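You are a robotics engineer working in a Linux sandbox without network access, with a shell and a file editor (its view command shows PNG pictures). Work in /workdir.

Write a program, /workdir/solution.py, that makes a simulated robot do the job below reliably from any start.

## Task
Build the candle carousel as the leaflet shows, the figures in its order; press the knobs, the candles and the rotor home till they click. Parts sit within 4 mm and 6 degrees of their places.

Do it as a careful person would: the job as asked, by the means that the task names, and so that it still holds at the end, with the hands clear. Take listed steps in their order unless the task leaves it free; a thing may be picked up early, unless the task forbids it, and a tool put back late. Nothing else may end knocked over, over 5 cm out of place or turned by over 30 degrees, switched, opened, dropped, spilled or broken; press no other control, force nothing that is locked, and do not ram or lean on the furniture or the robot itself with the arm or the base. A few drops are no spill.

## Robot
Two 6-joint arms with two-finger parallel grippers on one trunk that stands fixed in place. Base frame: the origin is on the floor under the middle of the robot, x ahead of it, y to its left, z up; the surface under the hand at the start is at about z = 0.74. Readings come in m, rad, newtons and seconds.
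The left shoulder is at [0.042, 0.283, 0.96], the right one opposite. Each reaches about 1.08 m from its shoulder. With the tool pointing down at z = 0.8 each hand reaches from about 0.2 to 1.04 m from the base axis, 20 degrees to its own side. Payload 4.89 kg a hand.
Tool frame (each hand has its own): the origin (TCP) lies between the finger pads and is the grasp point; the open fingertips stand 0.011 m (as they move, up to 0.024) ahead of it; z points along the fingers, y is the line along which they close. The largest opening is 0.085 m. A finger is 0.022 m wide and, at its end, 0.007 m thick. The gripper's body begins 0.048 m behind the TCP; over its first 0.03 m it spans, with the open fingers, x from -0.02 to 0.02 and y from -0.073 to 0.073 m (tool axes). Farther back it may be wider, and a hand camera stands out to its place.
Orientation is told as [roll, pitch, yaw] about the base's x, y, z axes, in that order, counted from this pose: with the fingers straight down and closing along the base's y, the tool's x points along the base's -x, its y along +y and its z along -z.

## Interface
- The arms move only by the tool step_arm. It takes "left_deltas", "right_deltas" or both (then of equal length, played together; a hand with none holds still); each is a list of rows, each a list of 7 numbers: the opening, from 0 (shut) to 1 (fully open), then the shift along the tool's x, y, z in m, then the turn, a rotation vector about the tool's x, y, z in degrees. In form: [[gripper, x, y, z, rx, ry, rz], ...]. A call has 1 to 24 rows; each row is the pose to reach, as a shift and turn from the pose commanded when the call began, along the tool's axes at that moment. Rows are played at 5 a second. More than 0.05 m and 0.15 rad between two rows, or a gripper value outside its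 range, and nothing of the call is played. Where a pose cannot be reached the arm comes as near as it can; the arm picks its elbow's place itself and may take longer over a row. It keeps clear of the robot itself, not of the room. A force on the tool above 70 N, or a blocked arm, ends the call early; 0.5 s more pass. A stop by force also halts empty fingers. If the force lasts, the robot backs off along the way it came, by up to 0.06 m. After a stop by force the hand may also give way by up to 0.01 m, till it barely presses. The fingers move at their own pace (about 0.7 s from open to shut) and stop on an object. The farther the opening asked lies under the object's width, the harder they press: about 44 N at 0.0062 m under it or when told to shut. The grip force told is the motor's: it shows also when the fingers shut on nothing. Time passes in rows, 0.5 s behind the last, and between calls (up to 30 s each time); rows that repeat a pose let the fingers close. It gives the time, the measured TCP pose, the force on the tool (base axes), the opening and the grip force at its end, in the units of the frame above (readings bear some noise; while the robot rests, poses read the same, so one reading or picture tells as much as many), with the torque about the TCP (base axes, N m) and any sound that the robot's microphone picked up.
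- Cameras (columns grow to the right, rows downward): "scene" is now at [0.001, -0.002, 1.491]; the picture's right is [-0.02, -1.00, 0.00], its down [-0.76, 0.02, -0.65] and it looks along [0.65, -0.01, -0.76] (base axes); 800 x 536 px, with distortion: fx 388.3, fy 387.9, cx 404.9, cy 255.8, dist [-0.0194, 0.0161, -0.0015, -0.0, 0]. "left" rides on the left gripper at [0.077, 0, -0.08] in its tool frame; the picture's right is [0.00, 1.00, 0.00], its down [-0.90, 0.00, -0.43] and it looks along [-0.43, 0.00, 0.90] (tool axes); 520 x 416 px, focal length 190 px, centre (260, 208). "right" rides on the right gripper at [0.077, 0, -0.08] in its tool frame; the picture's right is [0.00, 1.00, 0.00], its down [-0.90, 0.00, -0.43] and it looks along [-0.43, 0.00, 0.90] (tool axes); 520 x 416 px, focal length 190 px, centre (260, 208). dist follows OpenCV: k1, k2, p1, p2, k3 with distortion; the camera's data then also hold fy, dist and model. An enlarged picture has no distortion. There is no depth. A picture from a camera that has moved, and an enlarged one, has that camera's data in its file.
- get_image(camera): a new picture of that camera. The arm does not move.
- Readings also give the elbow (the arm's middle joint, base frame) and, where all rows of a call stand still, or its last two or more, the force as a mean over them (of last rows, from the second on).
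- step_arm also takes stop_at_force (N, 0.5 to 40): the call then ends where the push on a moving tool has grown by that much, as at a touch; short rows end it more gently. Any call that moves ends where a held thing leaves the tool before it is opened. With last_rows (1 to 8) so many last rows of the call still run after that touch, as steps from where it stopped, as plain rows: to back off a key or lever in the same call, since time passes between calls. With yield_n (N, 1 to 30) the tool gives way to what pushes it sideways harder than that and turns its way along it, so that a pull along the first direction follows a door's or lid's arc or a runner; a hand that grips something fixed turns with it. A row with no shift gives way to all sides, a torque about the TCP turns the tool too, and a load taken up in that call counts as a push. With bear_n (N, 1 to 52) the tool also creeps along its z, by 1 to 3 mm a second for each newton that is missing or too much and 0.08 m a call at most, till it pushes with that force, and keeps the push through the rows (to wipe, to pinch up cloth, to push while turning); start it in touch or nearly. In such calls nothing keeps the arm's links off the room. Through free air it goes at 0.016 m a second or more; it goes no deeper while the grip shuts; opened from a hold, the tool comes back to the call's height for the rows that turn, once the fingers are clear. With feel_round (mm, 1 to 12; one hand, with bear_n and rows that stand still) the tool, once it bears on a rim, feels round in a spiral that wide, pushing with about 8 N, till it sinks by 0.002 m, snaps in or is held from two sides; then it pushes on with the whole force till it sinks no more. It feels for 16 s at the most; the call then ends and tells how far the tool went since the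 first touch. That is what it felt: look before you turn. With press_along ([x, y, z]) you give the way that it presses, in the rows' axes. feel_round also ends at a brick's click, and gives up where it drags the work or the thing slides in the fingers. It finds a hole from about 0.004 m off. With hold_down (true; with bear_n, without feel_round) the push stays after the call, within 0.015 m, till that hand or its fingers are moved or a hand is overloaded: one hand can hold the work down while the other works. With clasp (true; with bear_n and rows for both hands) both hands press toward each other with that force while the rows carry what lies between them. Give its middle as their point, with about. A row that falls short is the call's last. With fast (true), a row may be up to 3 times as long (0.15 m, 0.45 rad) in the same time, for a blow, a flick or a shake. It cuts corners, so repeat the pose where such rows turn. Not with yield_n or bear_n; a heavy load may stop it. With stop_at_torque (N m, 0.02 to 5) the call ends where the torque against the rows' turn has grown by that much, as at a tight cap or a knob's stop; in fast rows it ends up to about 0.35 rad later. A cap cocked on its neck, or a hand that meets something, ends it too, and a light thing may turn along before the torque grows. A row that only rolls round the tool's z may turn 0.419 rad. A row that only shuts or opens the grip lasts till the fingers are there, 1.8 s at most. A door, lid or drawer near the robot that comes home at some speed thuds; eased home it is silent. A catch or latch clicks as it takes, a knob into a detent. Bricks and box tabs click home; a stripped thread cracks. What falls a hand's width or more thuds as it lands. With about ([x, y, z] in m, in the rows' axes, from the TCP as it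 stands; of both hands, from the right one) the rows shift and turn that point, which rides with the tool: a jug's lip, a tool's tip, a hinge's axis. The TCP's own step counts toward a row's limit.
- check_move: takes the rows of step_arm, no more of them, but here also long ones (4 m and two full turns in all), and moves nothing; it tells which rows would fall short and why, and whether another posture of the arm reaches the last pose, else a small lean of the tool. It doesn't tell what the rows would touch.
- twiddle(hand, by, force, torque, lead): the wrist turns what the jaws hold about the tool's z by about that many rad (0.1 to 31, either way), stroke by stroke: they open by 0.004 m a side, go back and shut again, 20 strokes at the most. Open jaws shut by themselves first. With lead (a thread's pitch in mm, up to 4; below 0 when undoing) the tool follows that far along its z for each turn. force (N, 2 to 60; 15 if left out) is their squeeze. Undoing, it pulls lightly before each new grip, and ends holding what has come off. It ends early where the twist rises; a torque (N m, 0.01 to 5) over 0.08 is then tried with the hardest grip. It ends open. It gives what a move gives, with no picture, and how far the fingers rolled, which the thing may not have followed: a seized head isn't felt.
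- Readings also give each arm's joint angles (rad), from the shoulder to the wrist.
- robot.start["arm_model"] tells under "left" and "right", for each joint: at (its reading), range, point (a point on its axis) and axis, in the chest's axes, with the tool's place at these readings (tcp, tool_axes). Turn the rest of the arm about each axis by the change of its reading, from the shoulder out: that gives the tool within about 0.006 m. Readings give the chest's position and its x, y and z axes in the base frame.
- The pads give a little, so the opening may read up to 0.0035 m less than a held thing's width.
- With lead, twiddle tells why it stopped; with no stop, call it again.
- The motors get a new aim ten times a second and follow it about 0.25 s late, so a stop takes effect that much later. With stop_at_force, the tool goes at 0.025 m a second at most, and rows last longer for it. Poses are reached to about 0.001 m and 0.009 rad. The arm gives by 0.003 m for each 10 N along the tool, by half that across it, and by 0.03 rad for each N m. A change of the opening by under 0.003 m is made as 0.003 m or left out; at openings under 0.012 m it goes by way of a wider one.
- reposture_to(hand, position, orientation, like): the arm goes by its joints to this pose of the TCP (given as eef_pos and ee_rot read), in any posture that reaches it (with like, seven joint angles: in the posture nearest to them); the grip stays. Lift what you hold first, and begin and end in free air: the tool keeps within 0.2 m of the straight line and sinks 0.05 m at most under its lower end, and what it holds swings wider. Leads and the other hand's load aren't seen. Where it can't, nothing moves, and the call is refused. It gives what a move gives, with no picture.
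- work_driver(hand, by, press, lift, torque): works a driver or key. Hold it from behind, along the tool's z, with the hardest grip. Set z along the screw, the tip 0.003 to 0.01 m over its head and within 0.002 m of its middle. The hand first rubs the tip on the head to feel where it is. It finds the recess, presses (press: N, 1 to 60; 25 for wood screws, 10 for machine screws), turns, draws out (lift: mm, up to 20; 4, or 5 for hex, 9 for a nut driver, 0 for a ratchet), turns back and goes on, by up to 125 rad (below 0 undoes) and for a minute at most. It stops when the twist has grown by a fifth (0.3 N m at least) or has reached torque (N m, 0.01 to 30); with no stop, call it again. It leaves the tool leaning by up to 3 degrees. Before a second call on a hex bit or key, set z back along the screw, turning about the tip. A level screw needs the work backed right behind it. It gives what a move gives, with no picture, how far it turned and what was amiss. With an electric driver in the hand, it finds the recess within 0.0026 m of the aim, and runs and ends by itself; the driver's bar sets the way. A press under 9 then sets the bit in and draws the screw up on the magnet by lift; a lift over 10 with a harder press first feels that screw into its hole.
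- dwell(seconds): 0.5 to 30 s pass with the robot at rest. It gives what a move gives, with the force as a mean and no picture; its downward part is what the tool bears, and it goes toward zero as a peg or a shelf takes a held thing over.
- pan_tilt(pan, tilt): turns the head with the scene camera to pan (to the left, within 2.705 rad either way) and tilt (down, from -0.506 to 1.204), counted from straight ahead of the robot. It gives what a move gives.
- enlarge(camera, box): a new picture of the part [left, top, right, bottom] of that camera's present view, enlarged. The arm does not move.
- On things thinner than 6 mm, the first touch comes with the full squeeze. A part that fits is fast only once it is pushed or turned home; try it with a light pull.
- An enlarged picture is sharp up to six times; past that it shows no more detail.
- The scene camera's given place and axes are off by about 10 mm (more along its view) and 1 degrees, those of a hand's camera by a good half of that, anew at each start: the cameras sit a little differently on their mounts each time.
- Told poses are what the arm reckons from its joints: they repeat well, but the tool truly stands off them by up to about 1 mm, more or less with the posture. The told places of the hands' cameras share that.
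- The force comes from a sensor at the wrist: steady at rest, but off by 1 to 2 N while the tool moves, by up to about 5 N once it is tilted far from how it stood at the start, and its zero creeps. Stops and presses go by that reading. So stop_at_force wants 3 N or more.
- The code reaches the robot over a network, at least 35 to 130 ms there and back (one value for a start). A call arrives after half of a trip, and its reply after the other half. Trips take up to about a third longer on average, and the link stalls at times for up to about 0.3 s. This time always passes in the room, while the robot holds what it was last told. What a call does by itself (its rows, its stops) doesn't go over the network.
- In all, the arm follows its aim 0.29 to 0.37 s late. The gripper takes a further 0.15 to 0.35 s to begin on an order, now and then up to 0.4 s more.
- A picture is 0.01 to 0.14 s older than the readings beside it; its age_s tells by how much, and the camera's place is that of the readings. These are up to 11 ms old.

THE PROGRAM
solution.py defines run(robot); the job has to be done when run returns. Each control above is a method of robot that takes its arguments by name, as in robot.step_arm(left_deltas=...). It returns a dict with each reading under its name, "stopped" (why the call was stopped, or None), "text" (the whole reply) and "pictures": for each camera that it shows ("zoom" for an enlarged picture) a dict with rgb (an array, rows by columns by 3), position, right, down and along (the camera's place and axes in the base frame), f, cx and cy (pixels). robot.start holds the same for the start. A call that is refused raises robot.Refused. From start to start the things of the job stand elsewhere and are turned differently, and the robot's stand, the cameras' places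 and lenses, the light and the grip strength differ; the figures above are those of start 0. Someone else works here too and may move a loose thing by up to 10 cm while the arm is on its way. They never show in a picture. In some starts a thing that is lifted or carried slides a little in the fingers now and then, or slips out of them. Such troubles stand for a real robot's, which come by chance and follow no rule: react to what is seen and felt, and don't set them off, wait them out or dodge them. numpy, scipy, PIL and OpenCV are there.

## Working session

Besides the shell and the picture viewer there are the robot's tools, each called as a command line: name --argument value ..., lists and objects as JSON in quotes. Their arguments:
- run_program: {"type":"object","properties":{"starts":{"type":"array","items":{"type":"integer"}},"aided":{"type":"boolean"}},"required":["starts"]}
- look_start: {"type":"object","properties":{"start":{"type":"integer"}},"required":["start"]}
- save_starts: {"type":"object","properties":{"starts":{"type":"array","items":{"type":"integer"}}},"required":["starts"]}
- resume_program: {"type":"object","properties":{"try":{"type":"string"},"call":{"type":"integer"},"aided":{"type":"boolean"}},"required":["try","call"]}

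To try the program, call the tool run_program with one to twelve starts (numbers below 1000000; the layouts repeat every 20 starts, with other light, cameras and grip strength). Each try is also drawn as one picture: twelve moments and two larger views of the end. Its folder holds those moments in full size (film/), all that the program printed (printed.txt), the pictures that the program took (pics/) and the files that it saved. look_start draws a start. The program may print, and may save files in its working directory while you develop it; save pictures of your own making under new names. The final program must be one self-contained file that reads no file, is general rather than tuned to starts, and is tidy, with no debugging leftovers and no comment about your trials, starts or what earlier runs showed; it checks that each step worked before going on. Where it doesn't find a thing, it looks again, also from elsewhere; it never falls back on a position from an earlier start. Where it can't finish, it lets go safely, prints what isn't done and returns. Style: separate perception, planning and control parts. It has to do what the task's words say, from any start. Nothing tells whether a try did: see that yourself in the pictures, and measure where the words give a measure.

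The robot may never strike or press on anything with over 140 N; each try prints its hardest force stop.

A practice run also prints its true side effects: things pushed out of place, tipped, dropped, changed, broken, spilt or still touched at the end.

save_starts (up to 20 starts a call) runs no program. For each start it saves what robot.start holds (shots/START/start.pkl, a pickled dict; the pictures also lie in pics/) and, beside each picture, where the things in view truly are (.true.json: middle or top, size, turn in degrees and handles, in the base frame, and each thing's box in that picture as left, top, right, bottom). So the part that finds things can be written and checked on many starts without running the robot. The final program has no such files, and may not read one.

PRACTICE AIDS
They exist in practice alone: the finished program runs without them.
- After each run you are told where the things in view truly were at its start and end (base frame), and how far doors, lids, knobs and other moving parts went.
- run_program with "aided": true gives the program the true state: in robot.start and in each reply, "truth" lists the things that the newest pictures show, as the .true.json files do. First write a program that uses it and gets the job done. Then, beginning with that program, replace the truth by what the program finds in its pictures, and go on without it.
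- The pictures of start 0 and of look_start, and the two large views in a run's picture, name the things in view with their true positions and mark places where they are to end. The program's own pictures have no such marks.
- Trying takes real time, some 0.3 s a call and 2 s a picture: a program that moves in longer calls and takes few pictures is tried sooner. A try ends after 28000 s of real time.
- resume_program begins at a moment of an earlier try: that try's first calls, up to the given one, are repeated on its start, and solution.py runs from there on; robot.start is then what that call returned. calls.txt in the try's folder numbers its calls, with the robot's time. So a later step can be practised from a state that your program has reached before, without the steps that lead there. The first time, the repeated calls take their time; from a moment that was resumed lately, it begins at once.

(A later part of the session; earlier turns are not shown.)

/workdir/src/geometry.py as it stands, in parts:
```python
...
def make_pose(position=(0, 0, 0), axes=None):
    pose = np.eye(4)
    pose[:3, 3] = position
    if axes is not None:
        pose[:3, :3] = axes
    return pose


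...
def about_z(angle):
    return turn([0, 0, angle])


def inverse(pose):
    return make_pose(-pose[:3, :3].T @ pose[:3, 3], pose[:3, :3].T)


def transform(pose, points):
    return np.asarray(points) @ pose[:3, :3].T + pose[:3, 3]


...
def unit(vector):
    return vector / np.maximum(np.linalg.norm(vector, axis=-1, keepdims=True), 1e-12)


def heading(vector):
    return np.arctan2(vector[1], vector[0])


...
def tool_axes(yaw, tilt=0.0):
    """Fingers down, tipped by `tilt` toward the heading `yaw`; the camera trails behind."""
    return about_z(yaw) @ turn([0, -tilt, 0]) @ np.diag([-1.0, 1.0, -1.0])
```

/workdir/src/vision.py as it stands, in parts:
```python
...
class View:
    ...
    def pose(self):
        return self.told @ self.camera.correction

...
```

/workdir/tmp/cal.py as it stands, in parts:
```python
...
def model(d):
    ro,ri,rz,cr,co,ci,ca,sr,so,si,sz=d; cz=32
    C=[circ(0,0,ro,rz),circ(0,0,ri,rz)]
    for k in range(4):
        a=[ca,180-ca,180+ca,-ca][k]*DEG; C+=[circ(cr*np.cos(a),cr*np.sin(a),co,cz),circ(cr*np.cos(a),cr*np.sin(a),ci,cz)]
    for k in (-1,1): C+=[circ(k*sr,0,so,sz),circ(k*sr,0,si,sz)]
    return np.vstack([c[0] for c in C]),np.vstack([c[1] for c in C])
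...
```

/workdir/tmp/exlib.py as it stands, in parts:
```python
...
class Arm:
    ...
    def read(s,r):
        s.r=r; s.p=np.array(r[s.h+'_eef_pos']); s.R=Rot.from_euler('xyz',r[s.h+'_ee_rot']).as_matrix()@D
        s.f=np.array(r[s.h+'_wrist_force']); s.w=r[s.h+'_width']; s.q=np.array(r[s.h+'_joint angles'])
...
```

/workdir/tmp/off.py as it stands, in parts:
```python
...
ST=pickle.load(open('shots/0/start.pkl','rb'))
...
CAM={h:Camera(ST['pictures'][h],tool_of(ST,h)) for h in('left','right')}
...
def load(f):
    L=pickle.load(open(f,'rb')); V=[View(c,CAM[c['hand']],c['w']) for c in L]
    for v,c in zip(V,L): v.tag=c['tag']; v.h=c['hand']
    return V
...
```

```bash
cd /workdir; cat tmp/exlib.py; cat tmp/off.py; cat tmp/t1.py; cat solution.py | tail -80; ls runs runs/008_start0 shots/0 shots/0/pics
```

```text
import numpy as np, time, pickle
from scipy.spatial.transform import Rotation as Rot
np.set_printoptions(precision=4,suppress=True,linewidth=160)
D=np.diag([-1.,1,-1])
def Rz(a): return Rot.from_euler('z',a,degrees=True).as_matrix()
def Ry(a): return Rot.from_euler('y',a,degrees=True).as_matrix()
def Rx(a): return Rot.from_euler('x',a,degrees=True).as_matrix()
def ori(yaw,tilt=0): return Rz(yaw)@Ry(-tilt)@D
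LOG=[]
class Arm:
    def __init__(s,robot,h):
        s.robot=robot; s.h=h; s.read(robot.start); s.cp,s.cR=s.p.copy(),s.R.copy(); s.g=min(1,s.r[h+'_width']/.085)
    def read(s,r):
        s.r=r; s.p=np.array(r[s.h+'_eef_pos']); s.R=Rot.from_euler('xyz',r[s.h+'_ee_rot']).as_matrix()@D
        s.f=np.array(r[s.h+'_wrist_force']); s.w=r[s.h+'_width']; s.q=np.array(r[s.h+'_joint angles'])
    def move(s,p=None,R=None,g=None,step=.04,hold=0,**kw):
        p=s.cp if p is None else np.array(p,float); R=s.cR if R is None else R
        if g is not None: s.g=g
        while True:
            d=s.cR.T@(p-s.cp); w=Rot.from_matrix(s.cR.T@R).as_rotvec()
            n=int(max(1,np.ceil(np.linalg.norm(d)/step),np.ceil(np.linalg.norm(w)/.14)))
            m=min(n,24-hold)
            rows=[[s.g,*(d*k/n),*np.degrees(w*k/n)] for k in range(1,m+1)]
            rows+=[rows[-1]]*hold
            r=s.robot.step_arm(**{s.h+'_deltas':rows},**kw); s.read(r)
            s.cp=s.cp+s.cR@d*m/n; s.cR=s.cR@Rot.from_rotvec(w*m/n).as_matrix()
            if r['stopped'] or 'bear_n' in kw:
                s.cp,s.cR=s.p.copy(),s.R.copy(); return r
            if m==n: return r
    def err(s): return np.round((s.p-s.cp)*1000,1), np.round(Rot.from_matrix(s.R@s.cR.T).as_rotvec()*1000,1)
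    def pic(s,tag,box=None,**extra):
        q=s.robot.get_image(camera=s.h) if box is None else s.robot.enlarge(camera=s.h,box=[int(b) for b in box])
        c=list(q['pictures'].values())[0]
        LOG.append(dict(c,tag=tag,hand=s.h,p=s.p.copy(),R=s.R.copy(),w=s.w,q=s.q.copy(),**extra)); return c
    def zoom(s,tag,X,half,**extra):
        c0=s.robot.start['pictures'][s.h]; st=s.robot.start
        p0=np.array(st[s.h+'_eef_pos']); R0=Rot.from_euler('xyz',st[s.h+'_ee_rot']).as_matrix()@D
        Y=R0@(s.R.T@(np.array(X)-s.p))+p0-c0['position']
        z=Y@c0['along']; u=c0['cx']+c0['f']*(Y@c0['right'])/z; v=c0['cy']+c0['f']*(Y@c0['down'])/z
        hh=min(207,max(35,c0['f']*half/z)); hw=hh*1.25
        u=np.clip(u,hw,520-hw); v=np.clip(v,hh,416-hh)
        return s.pic(tag,[u-hw,v-hh,u+hw,v+hh],**extra)
def extra(r):
    skip=('left_','right_e','right_j','right j','left j','chest','head','t:','right_w','right_g','right_m')
    return [l for l in r['text'].split('\n') if not l.startswith(skip)]
def save(): pickle.dump(LOG,open('log.pkl','wb'))
import sys,os; os.environ['OMP_NUM_THREADS']='1'; os.environ['OPENBLAS_NUM_THREADS']='1'
sys.path.insert(0,'src')
from vision import *
import pickle,time
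np.set_printoptions(precision=2,suppress=True,linewidth=170)
ST=pickle.load(open('shots/0/start.pkl','rb'))
def tool_of(r,h): return make_pose(r[h+'_eef_pos'],Rotation.from_euler('xyz',r[h+'_ee_rot']).as_matrix()@np.diag([-1.,1,-1]))
CAM={h:Camera(ST['pictures'][h],tool_of(ST,h)) for h in('left','right')}
for h in CAM:
    m=np.load(f'tmp/mount_{h}.npy'); CAM[h].correction=make_pose(m[:3]*MM,turn(m[3:]*DEG))
def load(f):
    L=pickle.load(open(f,'rb')); V=[View(c,CAM[c['hand']],c['w']) for c in L]
    for v,c in zip(V,L): v.tag=c['tag']; v.h=c['hand']
    return V
def overlay(v,things,scale=1,others=(),text=''):
    im=cv2.resize(v.rgb[...,::-1],None,fx=scale,fy=scale,interpolation=cv2.INTER_CUBIC).copy()
    for t in things:
        P,T=v.outline(t.kind,t.pose,others)
        if not len(P): continue
        W=transform(t.pose,P); uv=v.project(W); _,g,c=v.match(W,T@t.pose[:3,:3].T,2)
        for p,ok in zip(uv,(c>.5)&(abs(g)<1.3)): cv2.circle(im,tuple(np.round(((p+.5)*scale-.5)*8).astype(int)),8,(0,255,0) if ok else (255,0,255),-1,cv2.LINE_AA,3)
    cv2.putText(im,text,(4,16),0,.5,(255,255,0),2)
    return im
def sheet(ims,cols,f='tmp/a.png'):
    while len(ims)%cols: ims.append(ims[0]*0)
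    cv2.imwrite(f,np.vstack([np.hstack(ims[i:i+cols]) for i in range(0,len(ims),cols)]))
def vec(T): return np.r_[T[:3,3]*1000,turn_vector(T[:3,:3])/DEG]
def lying(c,yaw,k): 
    R=about_z(yaw)@turn([0,np.pi/2,0]); return make_pose(np.array(c)-R@k.middle,R)
exec(open('tmp/off.py').read())
V6=load('runs/006_start0/log.pkl'); V=load('runs/007_start0/log.pkl'); V8=load('runs/008_start0/log.pkl')
for h,vs in(('right',V6),('left',V)):
    t=time.time()
    b=calibrate(CAM[h],[v for v in vs if v.tag in('base','ring')]+[v for v in V8 if v.tag=='tile' and v.h==h],Thing(BASE,upright([.595,.048,.74],0)),2*MM)
    print(h,vec(CAM[h].correction),vec(b.pose),b.quality,time.time()-t)
ims=[overlay(V6[10],[b])]
items=[(BEARING,[.435,-.036,.74],0,[6,7]),(FIR,[.525,-.183,.74],0,[11,12]),(SNOWMAN,[.454,-.135,.74],0,[16,17]),(GNOME,[.405,-.149,.74],0,[21,22]),(TURNTABLE,[.536,.242,.74],62,[48,49]),(ROTOR,[.709,.251,.74],86,[53,54]),(CROSSBAR,[.755,.056,.74],-93,[58]),(CANDLE,[.692,-.152,.745],0,[31,32]),(SPINDLE,[.751,-.215,.745],0,[36,37]),(POST,[.744,-.147,.745],0,[42,43]),(RACK,[.751,-.215,.74],96,[37,36])]
for k,p,yaw,ix in items:
    th=Thing(k,upright(p,yaw*DEG)); vs=[V[i] for i in ix]; t=time.time()
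    s=best_aligned(k,pose_grid(th.pose,(shifts([.0015,0,0])[0],7),(shifts([0,.0015,0])[0],7)),vs,.0015)
    fr=np.vstack([np.diag([.005,.005,.002,.01,.01,.05 if k.symmetry else 0])])
    r=fit(th,vs,fr,s); print(k.name,vec(s)[:3],vec(r.pose),round(r.quality,2),round(time.time()-t,2))
    ims.append(overlay(vs[0],[r]))
sheet(ims,4)
import numpy as np, time, pickle
from scipy.spatial.transform import Rotation as Rot
np.set_printoptions(precision=4,suppress=True,linewidth=160)
D=np.diag([-1.,1,-1])
def Rz(a): return Rot.from_euler('z',a,degrees=True).as_matrix()
def Ry(a): return Rot.from_euler('y',a,degrees=True).as_matrix()
def Rx(a): return Rot.from_euler('x',a,degrees=True).as_matrix()
def ori(yaw,tilt=0): return Rz(yaw)@Ry(-tilt)@D
LOG=[]
class Arm:
    def __init__(s,robot,h):
        s.robot=robot; s.h=h; s.read(robot.start); s.cp,s.cR=s.p.copy(),s.R.copy(); s.g=min(1,s.r[h+'_width']/.085)
    def read(s,r):
        s.r=r; s.p=np.array(r[s.h+'_eef_pos']); s.R=Rot.from_euler('xyz',r[s.h+'_ee_rot']).as_matrix()@D
        s.f=np.array(r[s.h+'_wrist_force']); s.w=r[s.h+'_width']; s.q=np.array(r[s.h+'_joint angles'])
    def move(s,p=None,R=None,g=None,step=.04,hold=0,**kw):
        p=s.cp if p is None else np.array(p,float); R=s.cR if R is None else R
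        if g is not None: s.g=g
        while True:
            d=s.cR.T@(p-s.cp); w=Rot.from_matrix(s.cR.T@R).as_rotvec()
            n=int(max(1,np.ceil(np.linalg.norm(d)/step),np.ceil(np.linalg.norm(w)/.14)))
            m=min(n,24-hold)
            rows=[[s.g,*(d*k/n),*np.degrees(w*k/n)] for k in range(1,m+1)]
            rows+=[rows[-1]]*hold
            r=s.robot.step_arm(**{s.h+'_deltas':rows},**kw); s.read(r)
            s.cp=s.cp+s.cR@d*m/n; s.cR=s.cR@Rot.from_rotvec(w*m/n).as_matrix()
            if r['stopped'] or 'bear_n' in kw:
                s.cp,s.cR=s.p.copy(),s.R.copy(); return r
            if m==n: return r
    def err(s): return np.round((s.p-s.cp)*1000,1), np.round(Rot.from_matrix(s.R@s.cR.T).as_rotvec()*1000,1)
    def pic(s,tag,box=None,**extra):
        q=s.robot.get_image(camera=s.h) if box is None else s.robot.enlarge(camera=s.h,box=[int(b) for b in box])
        c=list(q['pictures'].values())[0]
        LOG.append(dict(c,tag=tag,hand=s.h,p=s.p.copy(),R=s.R.copy(),w=s.w,q=s.q.copy(),**extra)); return c
    def zoom(s,tag,X,half,**extra):
        c0=s.robot.start['pictures'][s.h]; st=s.robot.start
        p0=np.array(st[s.h+'_eef_pos']); R0=Rot.from_euler('xyz',st[s.h+'_ee_rot']).as_matrix()@D
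        Y=R0@(s.R.T@(np.array(X)-s.p))+p0-c0['position']
        z=Y@c0['along']; u=c0['cx']+c0['f']*(Y@c0['right'])/z; v=c0['cy']+c0['f']*(Y@c0['down'])/z
        hh=min(207,max(35,c0['f']*half/z)); hw=hh*1.25
        u=np.clip(u,hw,520-hw); v=np.clip(v,hh,416-hh)
        return s.pic(tag,[u-hw,v-hh,u+hw,v+hh],**extra)
def extra(r):
    skip=('left_','right_e','right_j','right j','left j','chest','head','t:','right_w','right_g','right_m')
    return [l for l in r['text'].split('\n') if not l.startswith(skip)]
def save(): pickle.dump(LOG,open('log.pkl','wb'))
def look(A,X,yaw,tilt,dist):
    R=ori(yaw,tilt); d=R@np.array([-.43,0,.9])
    A.move(np.array(X)-d*dist-R@np.array([.077,0,-.08]),R,hold=2)
    print(A.err())
def run(robot):
    L=Arm(robot,'left'); A=Arm(robot,'right')
    L.move([.4,.5,1.2]); A.move([A.p[0],A.p[1],1.15])
    for H,O,sg in((A,L,-1),(L,A,1)):
        for x,y in[(.45,.35),(.72,.38),(.72,.1),(.45,.08)]:
            H.move([x,sg*y,1.15],ori(0),hold=2); print(H.err()); H.pic('survey')
            for box in ([40,0,260,176],[260,0,480,176],[40,130,260,306],[260,130,480,306]): H.pic('tile',box)
            if x<.5: H.zoom('leaflet',[.87,.06,.88],.17)
        H.move([.4,sg*.5,1.2])
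    for yaw in (0,90):
        A.move([.5,-.12,1.0],ori(yaw),hold=2)
        X=A.p+[0,0,.07]
        look(L,X,-90,45,.3)
        for g in ([1,.5,.25,0] if yaw==90 else [.5]):
            A.move(g=g,hold=4); L.zoom('grip',X,.12,op=A.p.copy(),oR=A.R.copy(),ow=A.w)
        L.pic('arm',op=A.p.copy(),oR=A.R.copy(),oq=A.q.copy())
    save()
runs:
002_start1
003_start0
004_start1
004_start10
004_start11
004_start12
004_start13
004_start2
004_start3
004_start4
004_start5
004_start6
004_start7
004_start9
005_start0
006_start0
007_start0
008_start0

runs/008_start0:
calls.txt
film
film.png
log.pkl
pics
printed.txt
solution.py

shots/0:
pics
start.pkl

shots/0/pics:
000_left.json
000_left.png
000_left.true.json
000_right.json
000_right.png
000_right.true.json
000_scene.json
000_scene.png
000_scene.true.json
```

View /workdir/start0/pics/000_scene.png

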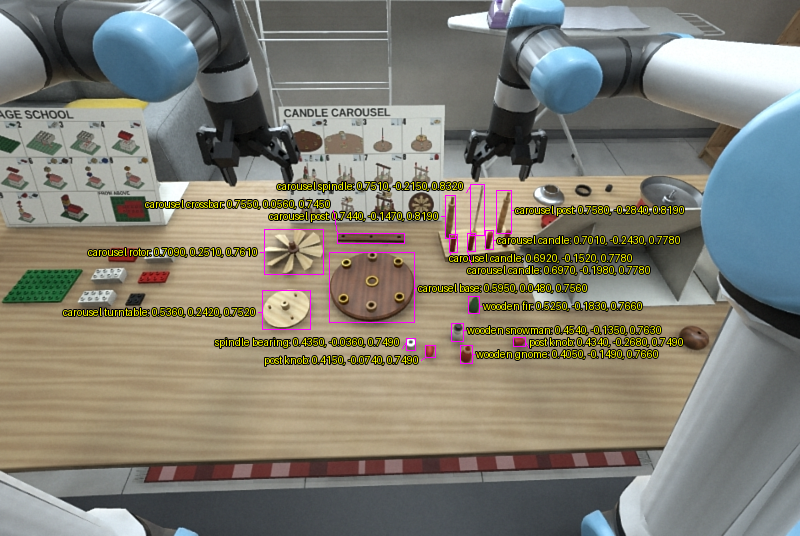

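```bash
cd /workdir; cat shots/0/pics/000_scene.true.json | head -c 5000; echo; python -c "
import pickle
s=pickle.load(open('shots/0/start.pkl','rb'))
print(s.keys()); print(s['arm_model']); print(s['text'])
"; cat tmp/show.py; cat runs/008_start0/calls.txt | head -30
```

```text
{"time_s": 0.0, "things": [{"name": "carousel base", "centre": [0.595, 0.048, 0.756], "size": [0.2, 0.2, 0.032], "yaw": -180.0, "tilt": 0, "foot_top_z": [0.74, 0.772], "box": [329, 252, 414, 322]}, {"name": "spindle bearing", "centre": [0.435, -0.036, 0.749], "size": [0.02, 0.02, 0.018], "yaw": -100.0, "tilt": 0, "foot_top_z": [0.74, 0.758], "box": [406, 338, 415, 350]}, {"name": "carousel spindle", "centre": [0.751, -0.215, 0.832], "size": [0.016, 0.016, 0.175], "yaw": 96.0, "tilt": 0, "foot_top_z": [0.745, 0.92], "box": [470, 184, 484, 235]}, {"name": "carousel turntable", "centre": [0.536, 0.242, 0.752], "size": [0.104, 0.099, 0.025], "yaw": 62.0, "tilt": 0, "foot_top_z": [0.74, 0.765], "box": [262, 290, 310, 329]}, {"name": "wooden fir", "centre": [0.525, -0.183, 0.766], "size": [0.024, 0.024, 0.052], "yaw": -50.0, "tilt": 0, "foot_top_z": [0.74, 0.792], "box": [468, 296, 479, 313]}, {"name": "wooden snowman", "centre": [0.454, -0.135, 0.763], "size": [0.024, 0.024, 0.047], "yaw": 124.0, "tilt": 0, "foot_top_z": [0.74, 0.787], "box": [451, 323, 463, 341]}, {"name": "wooden gnome", "centre": [0.405, -0.149, 0.766], "size": [0.024, 0.024, 0.052], "yaw": 91.0, "tilt": 0, "foot_top_z": [0.74, 0.792], "box": [460, 345, 472, 363]}, {"name": "carousel post", "centre": [0.744, -0.147, 0.819], "size": [0.017, 0.017, 0.148], "yaw": 96.0, "tilt": 0, "foot_top_z": [0.745, 0.893], "box": [445, 195, 455, 238]}, {"name": "carousel post", "centre": [0.758, -0.284, 0.819], "size": [0.017, 0.017, 0.148], "yaw":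 96.0, "tilt": 0, "foot_top_z": [0.745, 0.893], "box": [496, 190, 511, 233]}, {"name": "carousel crossbar", "centre": [0.755, 0.056, 0.745], "size": [0.176, 0.024, 0.01], "yaw": -93.0, "tilt": 0, "foot_top_z": [0.74, 0.75], "box": [337, 233, 404, 243]}, {"name": "post knob", "centre": [0.434, -0.268, 0.749], "size": [0.018, 0.018, 0.025], "yaw": -110.0, "tilt": 90, "foot_top_z": [0.74, 0.758], "box": [513, 337, 525, 346]}, {"name": "post knob", "centre": [0.415, -0.074, 0.749], "size": [0.018, 0.018, 0.025], "yaw": 171.0, "tilt": 90, "foot_top_z": [0.74, 0.758], "box": [425, 345, 435, 357]}, {"name": "carousel rotor", "centre": [0.709, 0.251, 0.761], "size": [0.152, 0.152, 0.042], "yaw": 86.0, "tilt": 0, "foot_top_z": [0.74, 0.782], "box": [264, 229, 323, 274]}, {"name": "carousel candle", "centre": [0.692, -0.152, 0.778], "size": [0.014, 0.014, 0.066], "yaw": 96.0, "tilt": 0, "foot_top_z": [0.745, 0.811], "box": [449, 234, 457, 252]}, {"name": "carousel candle", "centre": [0.697, -0.198, 0.778], "size": [0.014, 0.014, 0.066], "yaw": 96.0, "tilt": 0, "foot_top_z": [0.745, 0.811], "box": [467, 233, 475, 251]}, {"name": "carousel candle", "centre": [0.701, -0.243, 0.778], "size": [0.014, 0.014, 0.066], "yaw": 96.0, "tilt": 0, "foot_top_z": [0.745, 0.811], "box": [485, 230, 493, 249]}]}
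dict_keys(['stopped', 'text', 't', 'left_eef_pos', 'left_ee_rot', 'left_wrist_force', 'left_moment', 'left_width', 'left_grip_force', 'left_joint angles', 'left_elbow', 'right_eef_pos', 'right_ee_rot', 'right_wrist_force', 'right_moment', 'right_width', 'right_grip_force', 'right_joint angles', 'right_elbow', 'chest position', 'chest axes', 'head pan, tilt', 'pictures', 'arm_model'])
{'left': {'at': [0.1302, 0.09896, 0.0, 1.62124, 1.72159, 1.57097, 0.12915], 'range': [[-2.96706, 2.96706], [-1.65806, 1.95477], [0.0, 0.0], [0.03491, 2.86234], [-1.15192, 4.76475], [-2.96706, 2.96706], [-3.05433, 3.05433]], 'point': [[0.06, 0.42, 0.0], [0.0421, 0.2832, 0.0], [0.0421, 0.2832, 0.0], [0.1008, 0.4076, 0.4229], [0.4851, 0.3572, 0.3645], [0.4686, 0.2313, 0.3645], [0.5679, 0.2183, 0.2647]], 'axis': [[0.0, 0.0, -1.0], [0.1299, 0.9915, 0.0], [0.0, 0.0, 0.0], [0.1299, 0.9915, 0.0], [-0.1299, -0.9915, 0.0], [0.9915, -0.1299, 0.0014], [-0.0014, 0.0, 1.0]], 'slides': [False, False, False, False, False, False, False], 'tcp': [0.5681, 0.2183, 0.1226], 'tool_axes': [[-1.0, 0.0012, -0.0014], [0.0012, 1.0, 0.0], [0.0014, 0.0, -1.0]]}, 'right': {'at': [0.11746, 0.32114, 0.0, 1.51233, 1.83347, 1.57097, 0.11711], 'range': [[-2.96706, 2.96706], [-1.65806, 1.95477], [0.0, 0.0], [0.03491, 2.86234], [-1.15192, 4.76475], [-2.96706, 2.96706], [-3.05433, 3.05433]], 'point': [[0.06, -0.42, 0.0], [0.0438, -0.283, 0.0], [0.0438, -0.283, 0.0], [0.1924, -0.3973, 0.4033], [0.5684, -0.353, 0.3015], [0.5535, -0.2269, 0.3015], [0.6528, -0.2152, 0.2015]], 'axis': [[0.0, 0.0, 1.0], [-0.1172, 0.9931, 0.0], [0.0, 0.0, 0.0], [-0.1172, 0.9931, 0.0], [0.1172, -0.9931, 0.0], [-0.9931, -0.1172, 0.0], [0.0, -0.0001, -1.0]], 'slides': [False, False, False, False, False, False, False], 'tcp': [0.6528, -0.2152, 0.0594], 'tool_axes':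 [[-1.0, -0.0003, 0.0], [-0.0003, 1.0, -0.0001], [0.0, -0.0001, -1.0]]}}
t: 0.0
left_eef_pos: [0.5683, 0.2183, 1.0825]
left_ee_rot: [0.0, -0.001, -0.002]
left_wrist_force: [0.0, 0.0, 0.0]
left_moment: [0.0, 0.0, 0.0]
left_width: 0.0852
left_grip_force: 0.1
left_joint angles: [0.131, 0.099, 0.0, 1.621, 1.721, 1.571, 0.129]
left_elbow: [0.1009, 0.4081, 1.3831]
right_eef_pos: [0.6528, -0.2152, 1.0193]
right_ee_rot: [0.0, 0.0, 0.0]
right_wrist_force: [0.0, 0.0, 0.0]
right_moment: [0.0, 0.0, 0.0]
right_width: 0.0852
right_grip_force: 0.0
right_joint angles: [0.117, 0.321, 0.0, 1.513, 1.834, 1.571, 0.117]
right_elbow: [0.1919, -0.397, 1.3631]
chest position: [-0.0, -0.0001, 0.96]
chest axes: [[1.0, 0.0, 0.0], [0.0, 1.0, 0.0], [0.0, 0.0, 1.0]]
head pan, tilt: [-0.023, 0.867]
import sys,pickle,cv2,numpy as np
L=pickle.load(open(sys.argv[1],'rb')); cols=int(sys.argv[2]); sc=float(sys.argv[3]); tags=sys.argv[4:]
ims=[]
for k,c in enumerate(L):
    if c['tag'] in tags or str(k) in tags:
        im=cv2.resize(c['rgb'][...,::-1],None,fx=sc,fy=sc,interpolation=cv2.INTER_AREA).copy(); cv2.putText(im,f"{k} {c['tag']}",(5,18),0,.55,(255,255,0),2); ims.append(im)
while len(ims)%cols: ims.append(ims[0]*0)
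cv2.imwrite('tmp/a.png',np.vstack([np.hstack(ims[i:i+cols]) for i in range(0,len(ims),cols)]))
1 2.5 s step_arm
2 4.0 s step_arm
3 6.5 s step_arm
4 6.6 s get_image
5 6.7 s enlarge
6 6.8 s enlarge
7 6.8 s enlarge
8 6.9 s enlarge
9 7.0 s enlarge
10 9.5 s step_arm
11 9.6 s get_image
12 9.7 s enlarge
13 9.8 s enlarge
14 9.8 s enlarge
15 9.9 s enlarge
16 12.6 s step_arm
17 12.7 s get_image
18 12.8 s enlarge
19 12.9 s enlarge
20 12.9 s enlarge
21 13.0 s enlarge
22 15.6 s step_arm
23 15.6 s get_image
24 15.7 s enlarge
25 15.8 s enlarge
26 15.8 s enlarge
27 15.9 s enlarge
28 16.0 s enlarge
29 18.9 s step_arm
30 21.0 s step_arm
```

```bash
cd /workdir; python tmp/show.py runs/008_start0/log.pkl 4 1 survey
```

```text
(no output)
```

View /workdir/tmp/a.png

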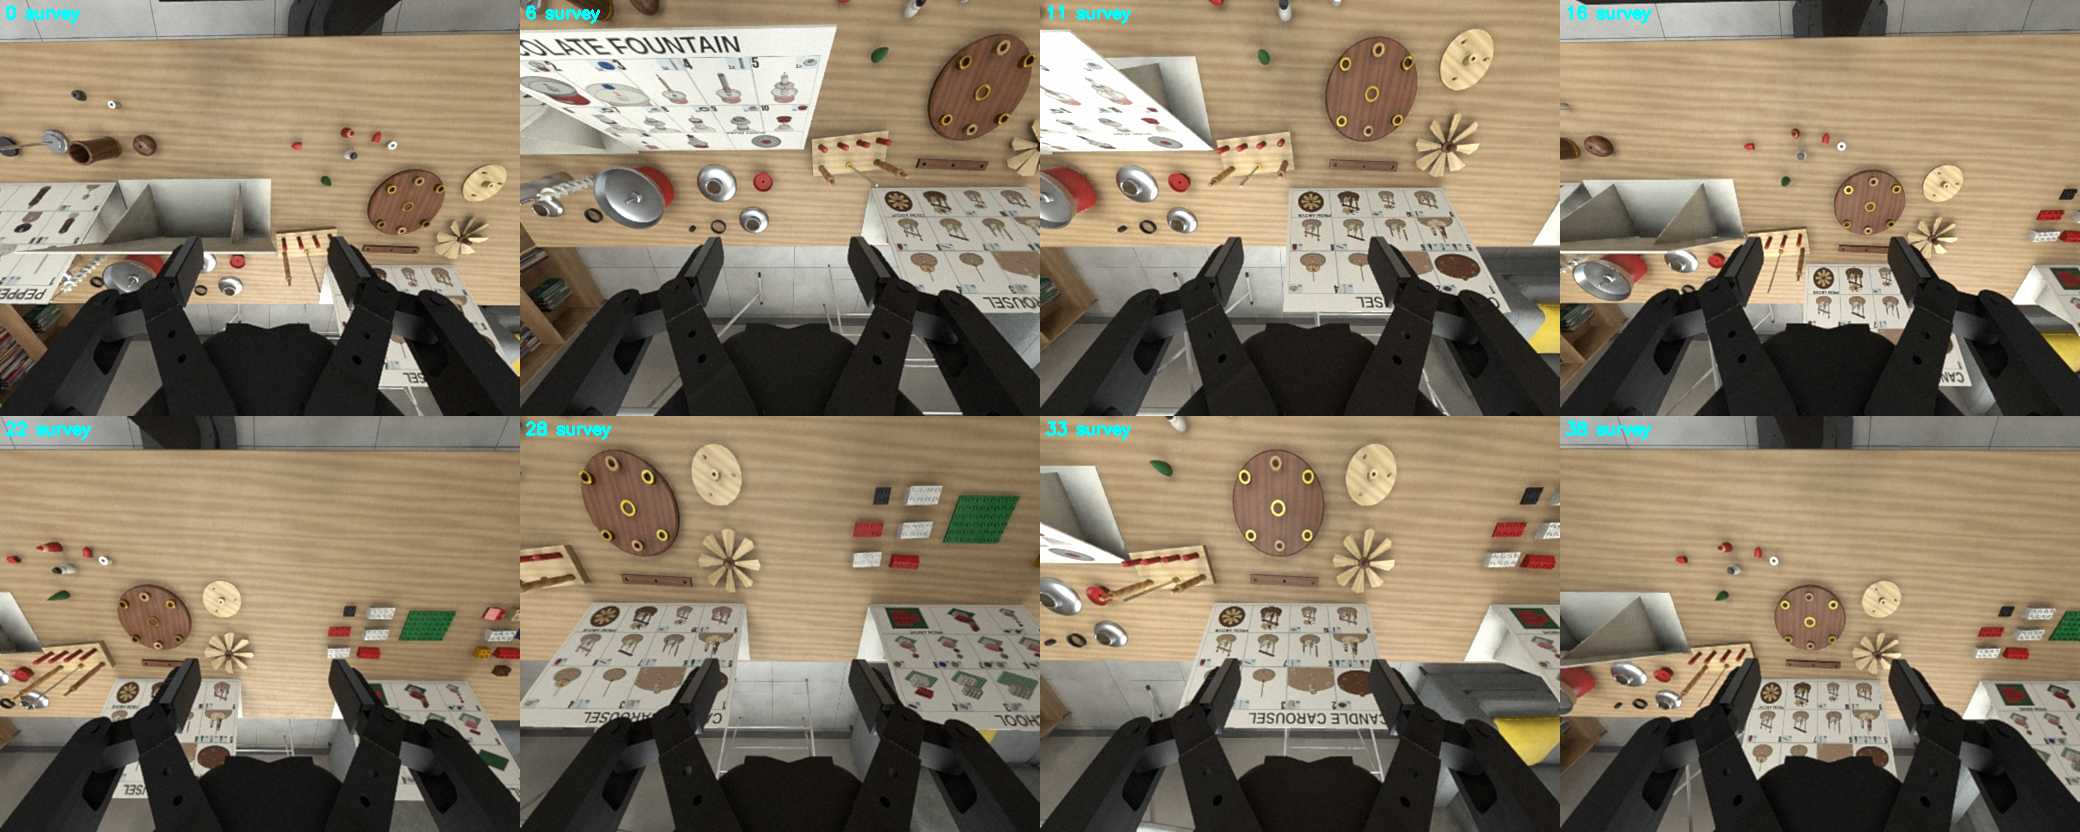

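```bash
cd /workdir; cat > src/kinematics.py <<'EOF'
from vision import *
# ======================================================================================
# Planning, part 1: the arm's postures.
# ======================================================================================


class Kinematics:
    """Elbow-up postures of one arm, measured from the model that the robot tells."""

    def __init__(self, model, chest):
        points, axes = np.array(model["point"]) + chest, np.array(model["axis"])
        self.root, self.side = points[0], np.sign(points[0, 1])
        self.upper_arm, self.forearm = (np.linalg.norm(np.cross(points[b] - points[a], axes[1]))
                                        for a, b in ((1, 3), (3, 4)))
        self.offset = (points[6] - points[0]) @ axes[1]
        self.wrist = abs((points[6] - points[5]) @ axes[5])
        self.tool = (model["tcp"] + chest - points[5]) @ axes[6]
        self.limits = np.delete(np.array(model["range"]), 2, axis=0)

    def posture(self, pose):
        """Joint angles and link capsules (start, end, radius) for a tool pose, or None if out of reach."""
        along = pose[:3, 2]
        centre = pose[:3, 3] - self.tool * along
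        span = np.linalg.norm((centre - self.root)[:2])
        if span < 2 * abs(self.offset):
            return None
        azimuth = heading(centre - self.root) - np.arcsin(self.offset / span)
        ahead, across = about_z(azimuth).T[:2]
        if abs(along @ across) > 0.82:
            return None
        swivel = unit(np.cross(along, across))
        wrist = centre - self.wrist * swivel - self.offset * across
        out, rise = (wrist - self.root) @ ahead, (wrist - self.root)[2]
        cosine = (out ** 2 + rise ** 2 - self.upper_arm ** 2 - self.forearm ** 2) / (2 * self.upper_arm * self.forearm)
        if abs(cosine) > 0.97:
            return None
        bend = np.arccos(cosine)
        lift = np.arctan2(out, rise) - np.arctan2(self.forearm * np.sin(bend), self.upper_arm + self.forearm * cosine)
        joints = np.array([-self.side * azimuth, lift, bend, lift + bend + np.arctan2(swivel[2], swivel @ ahead),
                           np.arccos(self.side * along @ across),
                           -self.side * np.arctan2(swivel @ pose[:3, 1], -swivel @ pose[:3, 0])])
        if np.any(joints < self.limits[:, 0] + 0.12) or np.any(joints > self.limits[:, 1] - 0.12):
            return None
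        elbow = self.root + self.upper_arm * (np.sin(lift) * ahead + np.cos(lift) * UP)
        inward = np.sign(self.offset) * across
        knee = centre - self.wrist * swivel
        links = [(elbow, wrist, 0.05), (wrist - 0.03 * inward, knee, 0.05), (knee - 0.035 * swivel, centre, 0.05),
                 (centre - 0.035 * along, pose[:3, 3] - 0.13 * along, 0.043)]
        return joints, links
EOF
cat > tmp/t2.py <<'EOF'
exec(open('tmp/off.py').read())
from kinematics import *
K={h:Kinematics(ST['arm_model'][h],np.array(ST['chest position'])) for h in('left','right')}
print(vars(K['left']))
for f in ('runs/006_start0/log.pkl','runs/007_start0/log.pkl','runs/008_start0/log.pkl'):
    L=pickle.load(open(f,'rb'))
    for c in L[::5]:
        p=K[c['hand']].posture(make_pose(c['p'],c['R']))
        print(c['hand'],np.delete(c['q'],2), None if p is None else p[0]-np.delete(c['q'],2))
EOF
python tmp/t2.py
```

```text
{'root': array([0.06, 0.42, 0.96]), 'side': np.float64(1.0), 'upper_arm': np.float64(0.424973276551393), 'forearm': np.float64(0.3919552920069758), 'offset': np.float64(-0.13400934), 'wrist': np.float64(0.10000492999999995), 'tool': np.float64(-0.2420393), 'limits': array([[-2.97,  2.97],
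       [-1.66,  1.95],
       [ 0.03,  2.86],
       [-1.15,  4.76],
       [-2.97,  2.97],
       [-3.05,  3.05]])}
right [0.51 0.59 1.26 1.85 1.57 0.51] [ 0.  0. -0. -0.  0.  0.]
right [ 0.56  0.57  1.31  1.88  1.57 -1.54] [ 0. -0.  0.  0. -0.  0.]
right [0.53 0.5  1.83 2.77 1.58 0.  ] [ 0.   -0.    0.    0.   -0.01  0.  ]
right [0.5  0.52 1.38 1.9  1.57 2.25] [ 0.  0.  0.  0. -0.  0.]
right [0.38 0.11 1.7  1.81 1.57 0.38] [ 0.  0.  0.  0. -0. -0.]
right [0.38 0.11 1.7  1.81 1.57 0.38] [ 0.  0.  0.  0. -0. -0.]
left [0.39 0.46 1.47 1.94 1.57 0.39] [-0.    0.82 -0.    0.82 -0.   -0.  ]
left [0.37 0.39 1.58 1.97 1.57 2.12] [-0.    0.87 -0.    0.87 -0.    0.  ]
left [ 0.14  0.13  1.56  1.51  0.62 -1.78] [ 0.63  0.74 -0.17  1.36  1.75  0.98]
left [ 0.14  0.13  1.56  1.51  0.62 -1.79] [ 0.63  0.74 -0.16  1.36  1.75  0.99]
left [ 0.13  0.13  1.57  1.51  0.62 -1.8 ] [ 0.64  0.74 -0.16  1.37  1.74  0.99]
left [ 0.14  0.13  1.56  1.51  0.62 -1.78] [ 0.63  0.74 -0.17  1.36  1.74  0.98]
left [ 0.09  0.17  1.45  1.37  0.63 -1.87] [ 0.63  0.65 -0.03  1.43  1.76  1.01]
left [ 0.08  0.18  1.46  1.38  0.64 -1.89] [ 0.63  0.66 -0.04  1.42  1.76  1.01]
left [ 0.48  0.27  1.06  1.37  1.41 -1.35] [0.13 0.45 0.65 1.12 0.32 0.13]
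left [ 0.51  0.3   1.    1.34  1.41 -1.33] [0.12 0.42 0.68 1.12 0.32 0.13]
left [0.09 0.3  2.1  2.4  1.58 0.09] [-0.01  1.22 -0.39  0.83 -0.01 -0.01]
left [0.05 0.58 1.59 2.17 1.57 0.05] [-0.    0.95 -0.32  0.63 -0.   -0.  ]
right [0.43 1.02 0.63 1.65 1.57 0.43] [-0.  0. -0. -0. -0. -0.]
right [-0.17 -0.28  1.79  1.51  1.57 -0.17] [ 0.  0. -0. -0. -0.  0.]
right [-0.17 -0.28  1.79  1.51  1.57 -0.17] [ 0.  0. -0. -0. -0.  0.]
right [-0.14  0.38  1.1   1.48  1.57 -0.14] [-0.  0. -0. -0. -0. -0.]
right [0.27 0.59 0.78 1.37 1.57 0.27] [-0.  0. -0. -0. -0.  0.]
right [0.46 0.02 1.53 1.55 1.57 0.45] [-0.  0.  0. -0. -0.  0.]
left [-0.17 -0.28  1.79  1.51  1.57 -0.17] [ 0.    0.93  0.66  1.59 -0.   -0.  ]
left [-0.14  0.38  1.1   1.48  1.57 -0.14] [-0.    0.5   0.57  1.07 -0.   -0.  ]
left [0.27 0.59 0.78 1.37 1.57 0.27] [ 0.    0.39  0.63  1.02 -0.   -0.  ]
left [0.46 0.02 1.54 1.55 1.57 0.45] [-0.    0.7   0.58  1.27 -0.   -0.  ]
left [ 0.14 -0.05  1.78  1.86  0.8  -1.37] [ 0.55  0.94 -0.28  1.09  1.35  0.67]
left [ 0.14 -0.05  1.78  1.86  0.8  -1.37] [ 0.55  0.94 -0.28  1.09  1.35  0.67]
```

```bash
cd /workdir; sed -i 's|self.tool = (model\["tcp"\] + chest - points\[5\]) @ axes\[6\]|self.tool = abs((model["tcp"] + chest - points[5]) @ axes[6])|' src/kinematics.py; python tmp/t2.py | grep left | sed -n 2,14p
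cat > tmp/t3.py <<'EOF'
exec(open('tmp/off.py').read())
from kinematics import *
import glob,json
K={h:Kinematics(ST['arm_model'][h],np.array(ST['chest position'])) for h in('left','right')}
P=[(.47,.36,-20,0),(.76,.36,5,10),(.80,.08,30,12),(.62,.15,75,0),(.50,.05,15,0)]
xs,ys=np.meshgrid(np.arange(1.1,.19,-.05),np.arange(.6,-.61,-.05),indexing='ij'); G=np.dstack([xs,ys,xs*0+.75]); cnt=np.zeros(xs.shape,int)
for h,s in(('left',1),('right',-1)):
    for x,y,yaw,tilt in P:
        T=make_pose([x,s*y,1.15],tool_axes(s*yaw*DEG,tilt*DEG)); p=K[h].posture(T); print(h,None if p is None else p[0])
        C=T@CAM[h].mount; l=transform(inverse(C),G); uv=l[...,:2]/l[...,2:]*190+[260,208]; d=G-C[:3,3]
        cnt+=(uv[...,0]>20)&(uv[...,0]<500)&(uv[...,1]>0)&(uv[...,1]<230)&(l[...,2]>0)&(np.hypot(d[...,0],d[...,1])<-d[...,2]*1.0)
for r,x in zip(cnt,xs[:,0]): print('%.2f'%x,r)
for k in range(20):
    s=pickle.load(open(f'shots/{k}/start.pkl','rb')); print(k,s['left_eef_pos'],s['left_ee_rot'],s['right_eef_pos'],s['right_ee_rot'])
EOF
python tmp/t3.py
```

```text
left [0.37 0.39 1.58 1.97 1.57 2.12] [-0. -0.  0.  0. -0.  0.]
left [ 0.14  0.13  1.56  1.51  0.62 -1.78] [ 0.  -0.   0.  -0.   1.9 -0. ]
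left [ 0.14  0.13  1.56  1.51  0.62 -1.79] [ 0.   0.  -0.  -0.   1.9 -0. ]
left [ 0.13  0.13  1.57  1.51  0.62 -1.8 ] [ 0.   -0.    0.   -0.    1.89  0.  ]
left [ 0.14  0.13  1.56  1.51  0.62 -1.78] [-0.    0.    0.   -0.    1.89 -0.  ]
left [ 0.09  0.17  1.45  1.37  0.63 -1.87] [-0.   -0.   -0.   -0.    1.87 -0.  ]
left [ 0.08  0.18  1.46  1.38  0.64 -1.89] [-0.   -0.    0.    0.    1.87  0.  ]
left [ 0.48  0.27  1.06  1.37  1.41 -1.35] [-0.   -0.    0.    0.    0.33 -0.  ]
left [ 0.51  0.3   1.    1.34  1.41 -1.33] [-0.   -0.   -0.    0.    0.33 -0.  ]
left [0.09 0.3  2.1  2.4  1.58 0.09] [-0.    0.    0.   -0.   -0.01  0.  ]
left [0.05 0.58 1.59 2.17 1.57 0.05] [-0.  0.  0.  0. -0. -0.]
left [-0.17 -0.28  1.79  1.51  1.57 -0.17] [ 0. -0.  0. -0. -0. -0.]
left [-0.14  0.38  1.1   1.48  1.57 -0.14] [-0.  0. -0. -0. -0. -0.]
left [-0.18 -0.24  1.76  1.52  1.57 -0.53]
left [-0.11  0.38  1.15  1.7   1.57 -0.02]
left [0.31 0.78 0.5  1.42 1.42 0.82]
left [0.23 0.28 1.24 1.51 1.57 1.54]
left [0.46 0.16 1.38 1.54 1.57 0.73]
right [-0.18 -0.24  1.76  1.52  1.57 -0.53]
right [-0.11  0.38  1.15  1.7   1.57 -0.02]
right [0.31 0.78 0.5  1.42 1.42 0.82]
right [0.23 0.28 1.24 1.51 1.57 1.54]
right [0.46 0.16 1.38 1.54 1.57 0.73]
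1.10 [0 0 0 0 0 0 0 2 3 2 2 2 2 2 2 2 3 2 0 0 0 0 0 0 0]
1.05 [1 1 1 1 1 2 2 3 4 4 4 4 4 4 4 4 4 3 2 2 1 1 1 1 1]
1.00 [1 1 1 1 2 2 3 4 4 5 5 5 4 5 5 5 4 4 3 2 2 1 1 1 1]
0.95 [1 1 1 1 2 3 3 4 5 5 5 5 6 5 5 5 5 4 3 3 2 1 1 1 1]
0.90 [1 1 1 2 2 3 4 4 5 5 5 6 6 6 5 5 5 4 4 3 2 2 1 1 1]
0.85 [1 1 1 2 2 3 4 4 4 5 5 6 6 6 5 5 4 4 4 3 2 2 1 1 1]
0.80 [1 1 1 2 2 2 3 5 5 5 5 6 6 6 5 5 4 5 3 2 2 2 1 1 1]
0.75 [2 2 2 2 2 2 4 4 4 6 7 7 6 7 7 6 4 4 4 2 2 2 2 2 2]
0.70 [2 2 2 3 3 5 4 4 4 6 7 8 8 8 7 6 4 4 4 5 3 3 2 2 2]
0.65 [2 2 2 3 3 6 6 6 5 5 6 7 8 7 6 5 6 6 6 6 3 3 2 2 2]
0.60 [2 2 2 4 5 6 6 6 6 6 7 5 4 5 7 6 6 6 6 6 5 4 2 2 2]
0.55 [2 1 1 3 5 5 5 5 5 4 5 6 6 6 5 4 5 5 5 5 5 3 1 1 2]
0.50 [1 1 2 2 5 5 5 5 4 4 4 6 6 6 4 4 4 4 5 5 5 2 2 1 1]
0.45 [1 1 2 2 4 4 4 4 4 4 4 6 6 6 4 4 4 4 4 4 4 2 2 1 1]
0.40 [1 1 2 2 4 4 4 4 4 4 4 6 6 6 4 4 4 4 4 4 4 2 2 1 1]
0.35 [1 1 2 3 4 4 4 4 4 4 4 6 6 6 4 4 4 4 4 4 4 3 2 1 1]
0.30 [1 1 1 3 3 3 3 4 4 4 4 5 6 5 4 4 4 4 3 3 3 3 1 1 1]
0.25 [0 1 1 2 3 3 3 3 3 3 3 5 6 5 3 3 3 3 3 3 3 2 1 0 0]
0.20 [0 0 0 1 2 2 3 3 3 3 2 3 4 3 2 3 3 3 3 2 2 1 0 0 0]
0 [0.5683, 0.2183, 1.0825] [0.0, -0.001, -0.002] [0.6528, -0.2152, 1.0193] [0.0, 0.0, 0.0]
1 [0.5329, 0.3689, 1.0847] [0.0, -0.002, 0.002] [0.5414, -0.1478, 1.0097] [0.0, 0.0, 0.0]
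2 [0.5925, 0.2202, 0.9835] [0.0, -0.002, 0.0] [0.542, -0.1423, 1.0844] [0.0, 0.0, 0.0]
3 [0.5729, 0.2756, 1.0372] [0.0, 0.0, 0.0] [0.6097, -0.2393, 1.0887] [0.0, 0.002, 0.0]
4 [0.6406, 0.2439, 1.0088] [0.0, 0.0, 0.0] [0.5719, -0.2657, 1.0212] [0.0, 0.0, 0.0]
5 [0.6721, 0.221, 0.9946] [0.0, 0.0, 0.002] [0.5366, -0.3094, 1.0082] [0.0, 0.0, 0.0]
6 [0.5479, 0.1177, 1.0728] [0.0, 0.0, 0.0] [0.5546, -0.4044, 1.0868] [0.0, 0.0, 0.0]
7 [0.6455, 0.2367, 1.0081] [0.0, 0.0, 0.0] [0.584, -0.2382, 1.0837] [0.0, 0.0, 0.0]
8 [0.5431, 0.1386, 0.9985] [0.0, 0.0, 0.0] [0.6117, -0.366, 1.0374] [-0.003, -0.002, 0.0]
9 [0.5242, 0.1994, 1.0211] [0.0, -0.002, 0.0] [0.6514, -0.2788, 1.0514] [0.0, 0.0, 0.0]
10 [0.6317, 0.2878, 1.0635] [0.0, 0.0, 0.002] [0.6908, -0.227, 1.012] [0.002, 0.0, 0.0]
11 [0.6308, 0.1363, 1.0556] [0.0, 0.0, 0.0] [0.5303, -0.3094, 0.9829] [0.0, 0.002, 0.0]
12 [0.7137, 0.2733, 1.0033] [0.0, 0.0, 0.0] [0.5864, -0.2588, 1.0243] [0.0, 0.0, 0.0]
13 [0.6012, 0.2586, 1.0866] [0.0, -0.002, 0.002] [0.641, -0.2901, 1.0567] [0.0, 0.0, 0.0]
14 [0.5287, 0.1865, 1.0399] [0.0, 0.0, 0.0] [0.6506, -0.3502, 1.0108] [0.0, 0.0, 0.0]
15 [0.6797, 0.2778, 1.0709] [0.0, 0.0, 0.0] [0.6615, -0.2448, 1.0463] [0.0, 0.0, 0.0]
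16 [0.5388, 0.1545, 1.0522] [0.0, 0.0, 0.0] [0.6393, -0.3023, 1.035] [0.0, 0.0, 0.0]
17 [0.642, 0.2092, 1.0715] [0.0, 0.0, 0.0] [0.7001, -0.3413, 0.9851] [0.0, 0.0, 0.002]
18 [0.5533, 0.3139, 1.022] [0.0, 0.0, 0.002] [0.5834, -0.162, 0.9838] [0.002, 0.0, 0.0]
19 [0.6805, 0.2538, 0.9873] [0.0, 0.0, 0.0] [0.4932, -0.2677, 1.0835] [0.0, -0.002, 0.0]
```

```bash
cd /workdir; sed -i 's|np.arccos(self.side \* along @ across)|np.arccos(-self.side * along @ across)|' src/kinematics.py; df -h . | tail -1; du -sh runs/*; ls runs/008_start0/pics | head -8; cat runs/008_start0/pics/*zoom.json | head -c 900; echo; cat runs/007_start0/printed.txt | head -40
```

```text
/dev/vda        252G  1.7G   80G   3% /
1.2M	runs/002_start1
11M	runs/003_start0
6.0M	runs/004_start1
6.0M	runs/004_start10
6.3M	runs/004_start11
6.2M	runs/004_start12
6.3M	runs/004_start13
6.2M	runs/004_start2
6.2M	runs/004_start3
6.1M	runs/004_start4
6.1M	runs/004_start5
6.2M	runs/004_start6
6.1M	runs/004_start7
6.1M	runs/004_start9
8.4M	runs/005_start0
30M	runs/006_start0
62M	runs/007_start0
54M	runs/008_start0
000_left.json
000_left.png
000_right.json
000_right.png
000_scene.json
000_scene.png
005_right.json
005_right.png
{"position": [0.3738, -0.3496, 1.2298], "right": [-0.0007, 1.0, 0.0008], "down": [0.9027, 0.0004, 0.4303], "along": [0.4303, 0.0011, -0.9027], "f": 449.8, "cx": 520.0, "cy": 491.6, "age_s": 0.031}{"position": [0.3738, -0.3496, 1.2298], "right": [-0.0007, 1.0, 0.0008], "down": [0.9027, 0.0004, 0.4303], "along": [0.4303, 0.0011, -0.9027], "f": 449.8, "cx": 0.0, "cy": 491.6, "age_s": 0.045}{"position": [0.3738, -0.3496, 1.2298], "right": [-0.0007, 1.0, 0.0008], "down": [0.9027, 0.0004, 0.4303], "along": [0.4303, 0.0011, -0.9027], "f": 449.8, "cx": 520.0, "cy": 184.4, "age_s": 0.015}{"position": [0.3738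, -0.3496, 1.2298], "right": [-0.0008, 1.0, 0.0008], "down": [0.9027, 0.0004, 0.4303], "along": [0.4303, 0.0011, -0.9027], "f": 449.8, "cx": 0.0, "cy": 184.4, "age_s": 0.029}{"position": [0.3739, -0.3496, 1.2298], "right": [-0.0008, 1.0, 0.0008], "down": [0.9027, 0.0004, 0.4303], "along": [0.4
bearing width 0.0196 43.6 [ 0.2 -0.2  0.3] []
  up 0.0196 [ 0.1 -0.3 -0.3] []
  show 0.0196 (array([0.1, 0. , 0.1]), array([-0.3, -0.4,  1.1])) []
  back [-0.0003  0.0001  0.0005] 0.0196 []
fir width 0.0207 43.6 [-0.1 -0.5  2.6] []
  up 0.0207 [ 0.1 -0.4 -0.2] []
  show 0.0207 (array([-0.4, -0.1, -0.3]), array([ 1.7, -0.5,  2. ])) []
  back [-0.0003  0.0001  0.0007] 0.0207 []
snowman width 0.0177 43.6 [-1.2 -3.6 10.9] []
  up 0.0177 [ 0.2  0.  -0.6] []
  show 0.0177 (array([ 0. , -0.4, -0.1]), array([ 1.5, -1.4, -1.7])) []
  back [-0.0002  0.0002  0.0039] 0.0177 ["stopped in row 8 (right hand): the force on the tool changed by as much as was asked; the commanded pose now lies on the row's line, as far along as the tool got"]
gnome width 0.0219 43.8 [ 0.6 -0.5 -0.1] []
  up 0.0219 [ 0.6 -0.3 -0.7] []
  show 0.0219 (array([0.5, 0. , 0.3]), array([ 2.7,  2.9, -0.9])) []
short gnome_show (array([-2.5, -0.8, -1.3]), array([ 2. ,  1.5, -1.8]))
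  back [-0.0002 -0.0002  0.0006] 0.0219 []
short knob_side (array([ 2.5,  0. , 35.2]), array([ -3.3, 111.1,  -0.4]))
short knob_top (array([ 2.1, -0.3, 25.4]), array([  0., 112.,   0.]))
knob width 0.0 35.8 [ 0.7 -0.5  0.5] []
  up 0.0 [ 0.7 -0.6 -0.2] []
  show 0.0 (array([29.4, -0.4, 20.7]), array([ -1.2, 112.7,  -5.2])) []
  back [-0.0086 -0.0001  0.031 ] 0.0 []
short candle_side (array([ 4.5, -0.4,  5.7]), array([ -1.6, 115.1,  -1.2]))
short candle_top (array([ 4.2, -1.2, -3.6]), array([  2. , 113. ,  -0.1]))
candle width 0.0139 43.6 [ 0.7 -0.4  0.7] []
  up 0.0139 [ 0.8 -0.3 -0.1] []
  show 0.0139 (array([29. , -1.1, 21.4]), array([  0.7, 117.1,  -2.5])) []
  back [-0.0026 -0.0002  0.0147] 0.0139 ["stopped in row 7 (right hand): the force on the tool changed by as much as was asked; the commanded pose now lies on the row's line, as far along as the tool got"]
spindle width 0.006 41.5 [ 0.2 -0.5  0.4] []
  up 0.006 [ 0.2 -0.4 -1. ] []
  show 0.006 (array([ 0. , -1.8, -0.3]), array([2.6, 2.9, 3.1])) []
  back [-0.0005 -0.0003  0.0007] 0.006 []
post width 0.0163 44.2 [ 0.4 -0.6  0.5] []
  up 0.0163 [ 0.5 -0.6 -0.6] []
  show 0.0163 (array([-0.5, -0.9,  0.7]), array([ 2.5,  2.4, -1.8])) []
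short post_show (array([-2.2, -0.7, -1.3]), array([ 2.9, -2.8, -7.1]))
  back [ 0.     -0.0005  0.0007] 0.0163 []
turntable width 0.0 32.5 [-0.2  0.1 -0.1] []
  up 0.0 [ 0.  0. -1.] []
```

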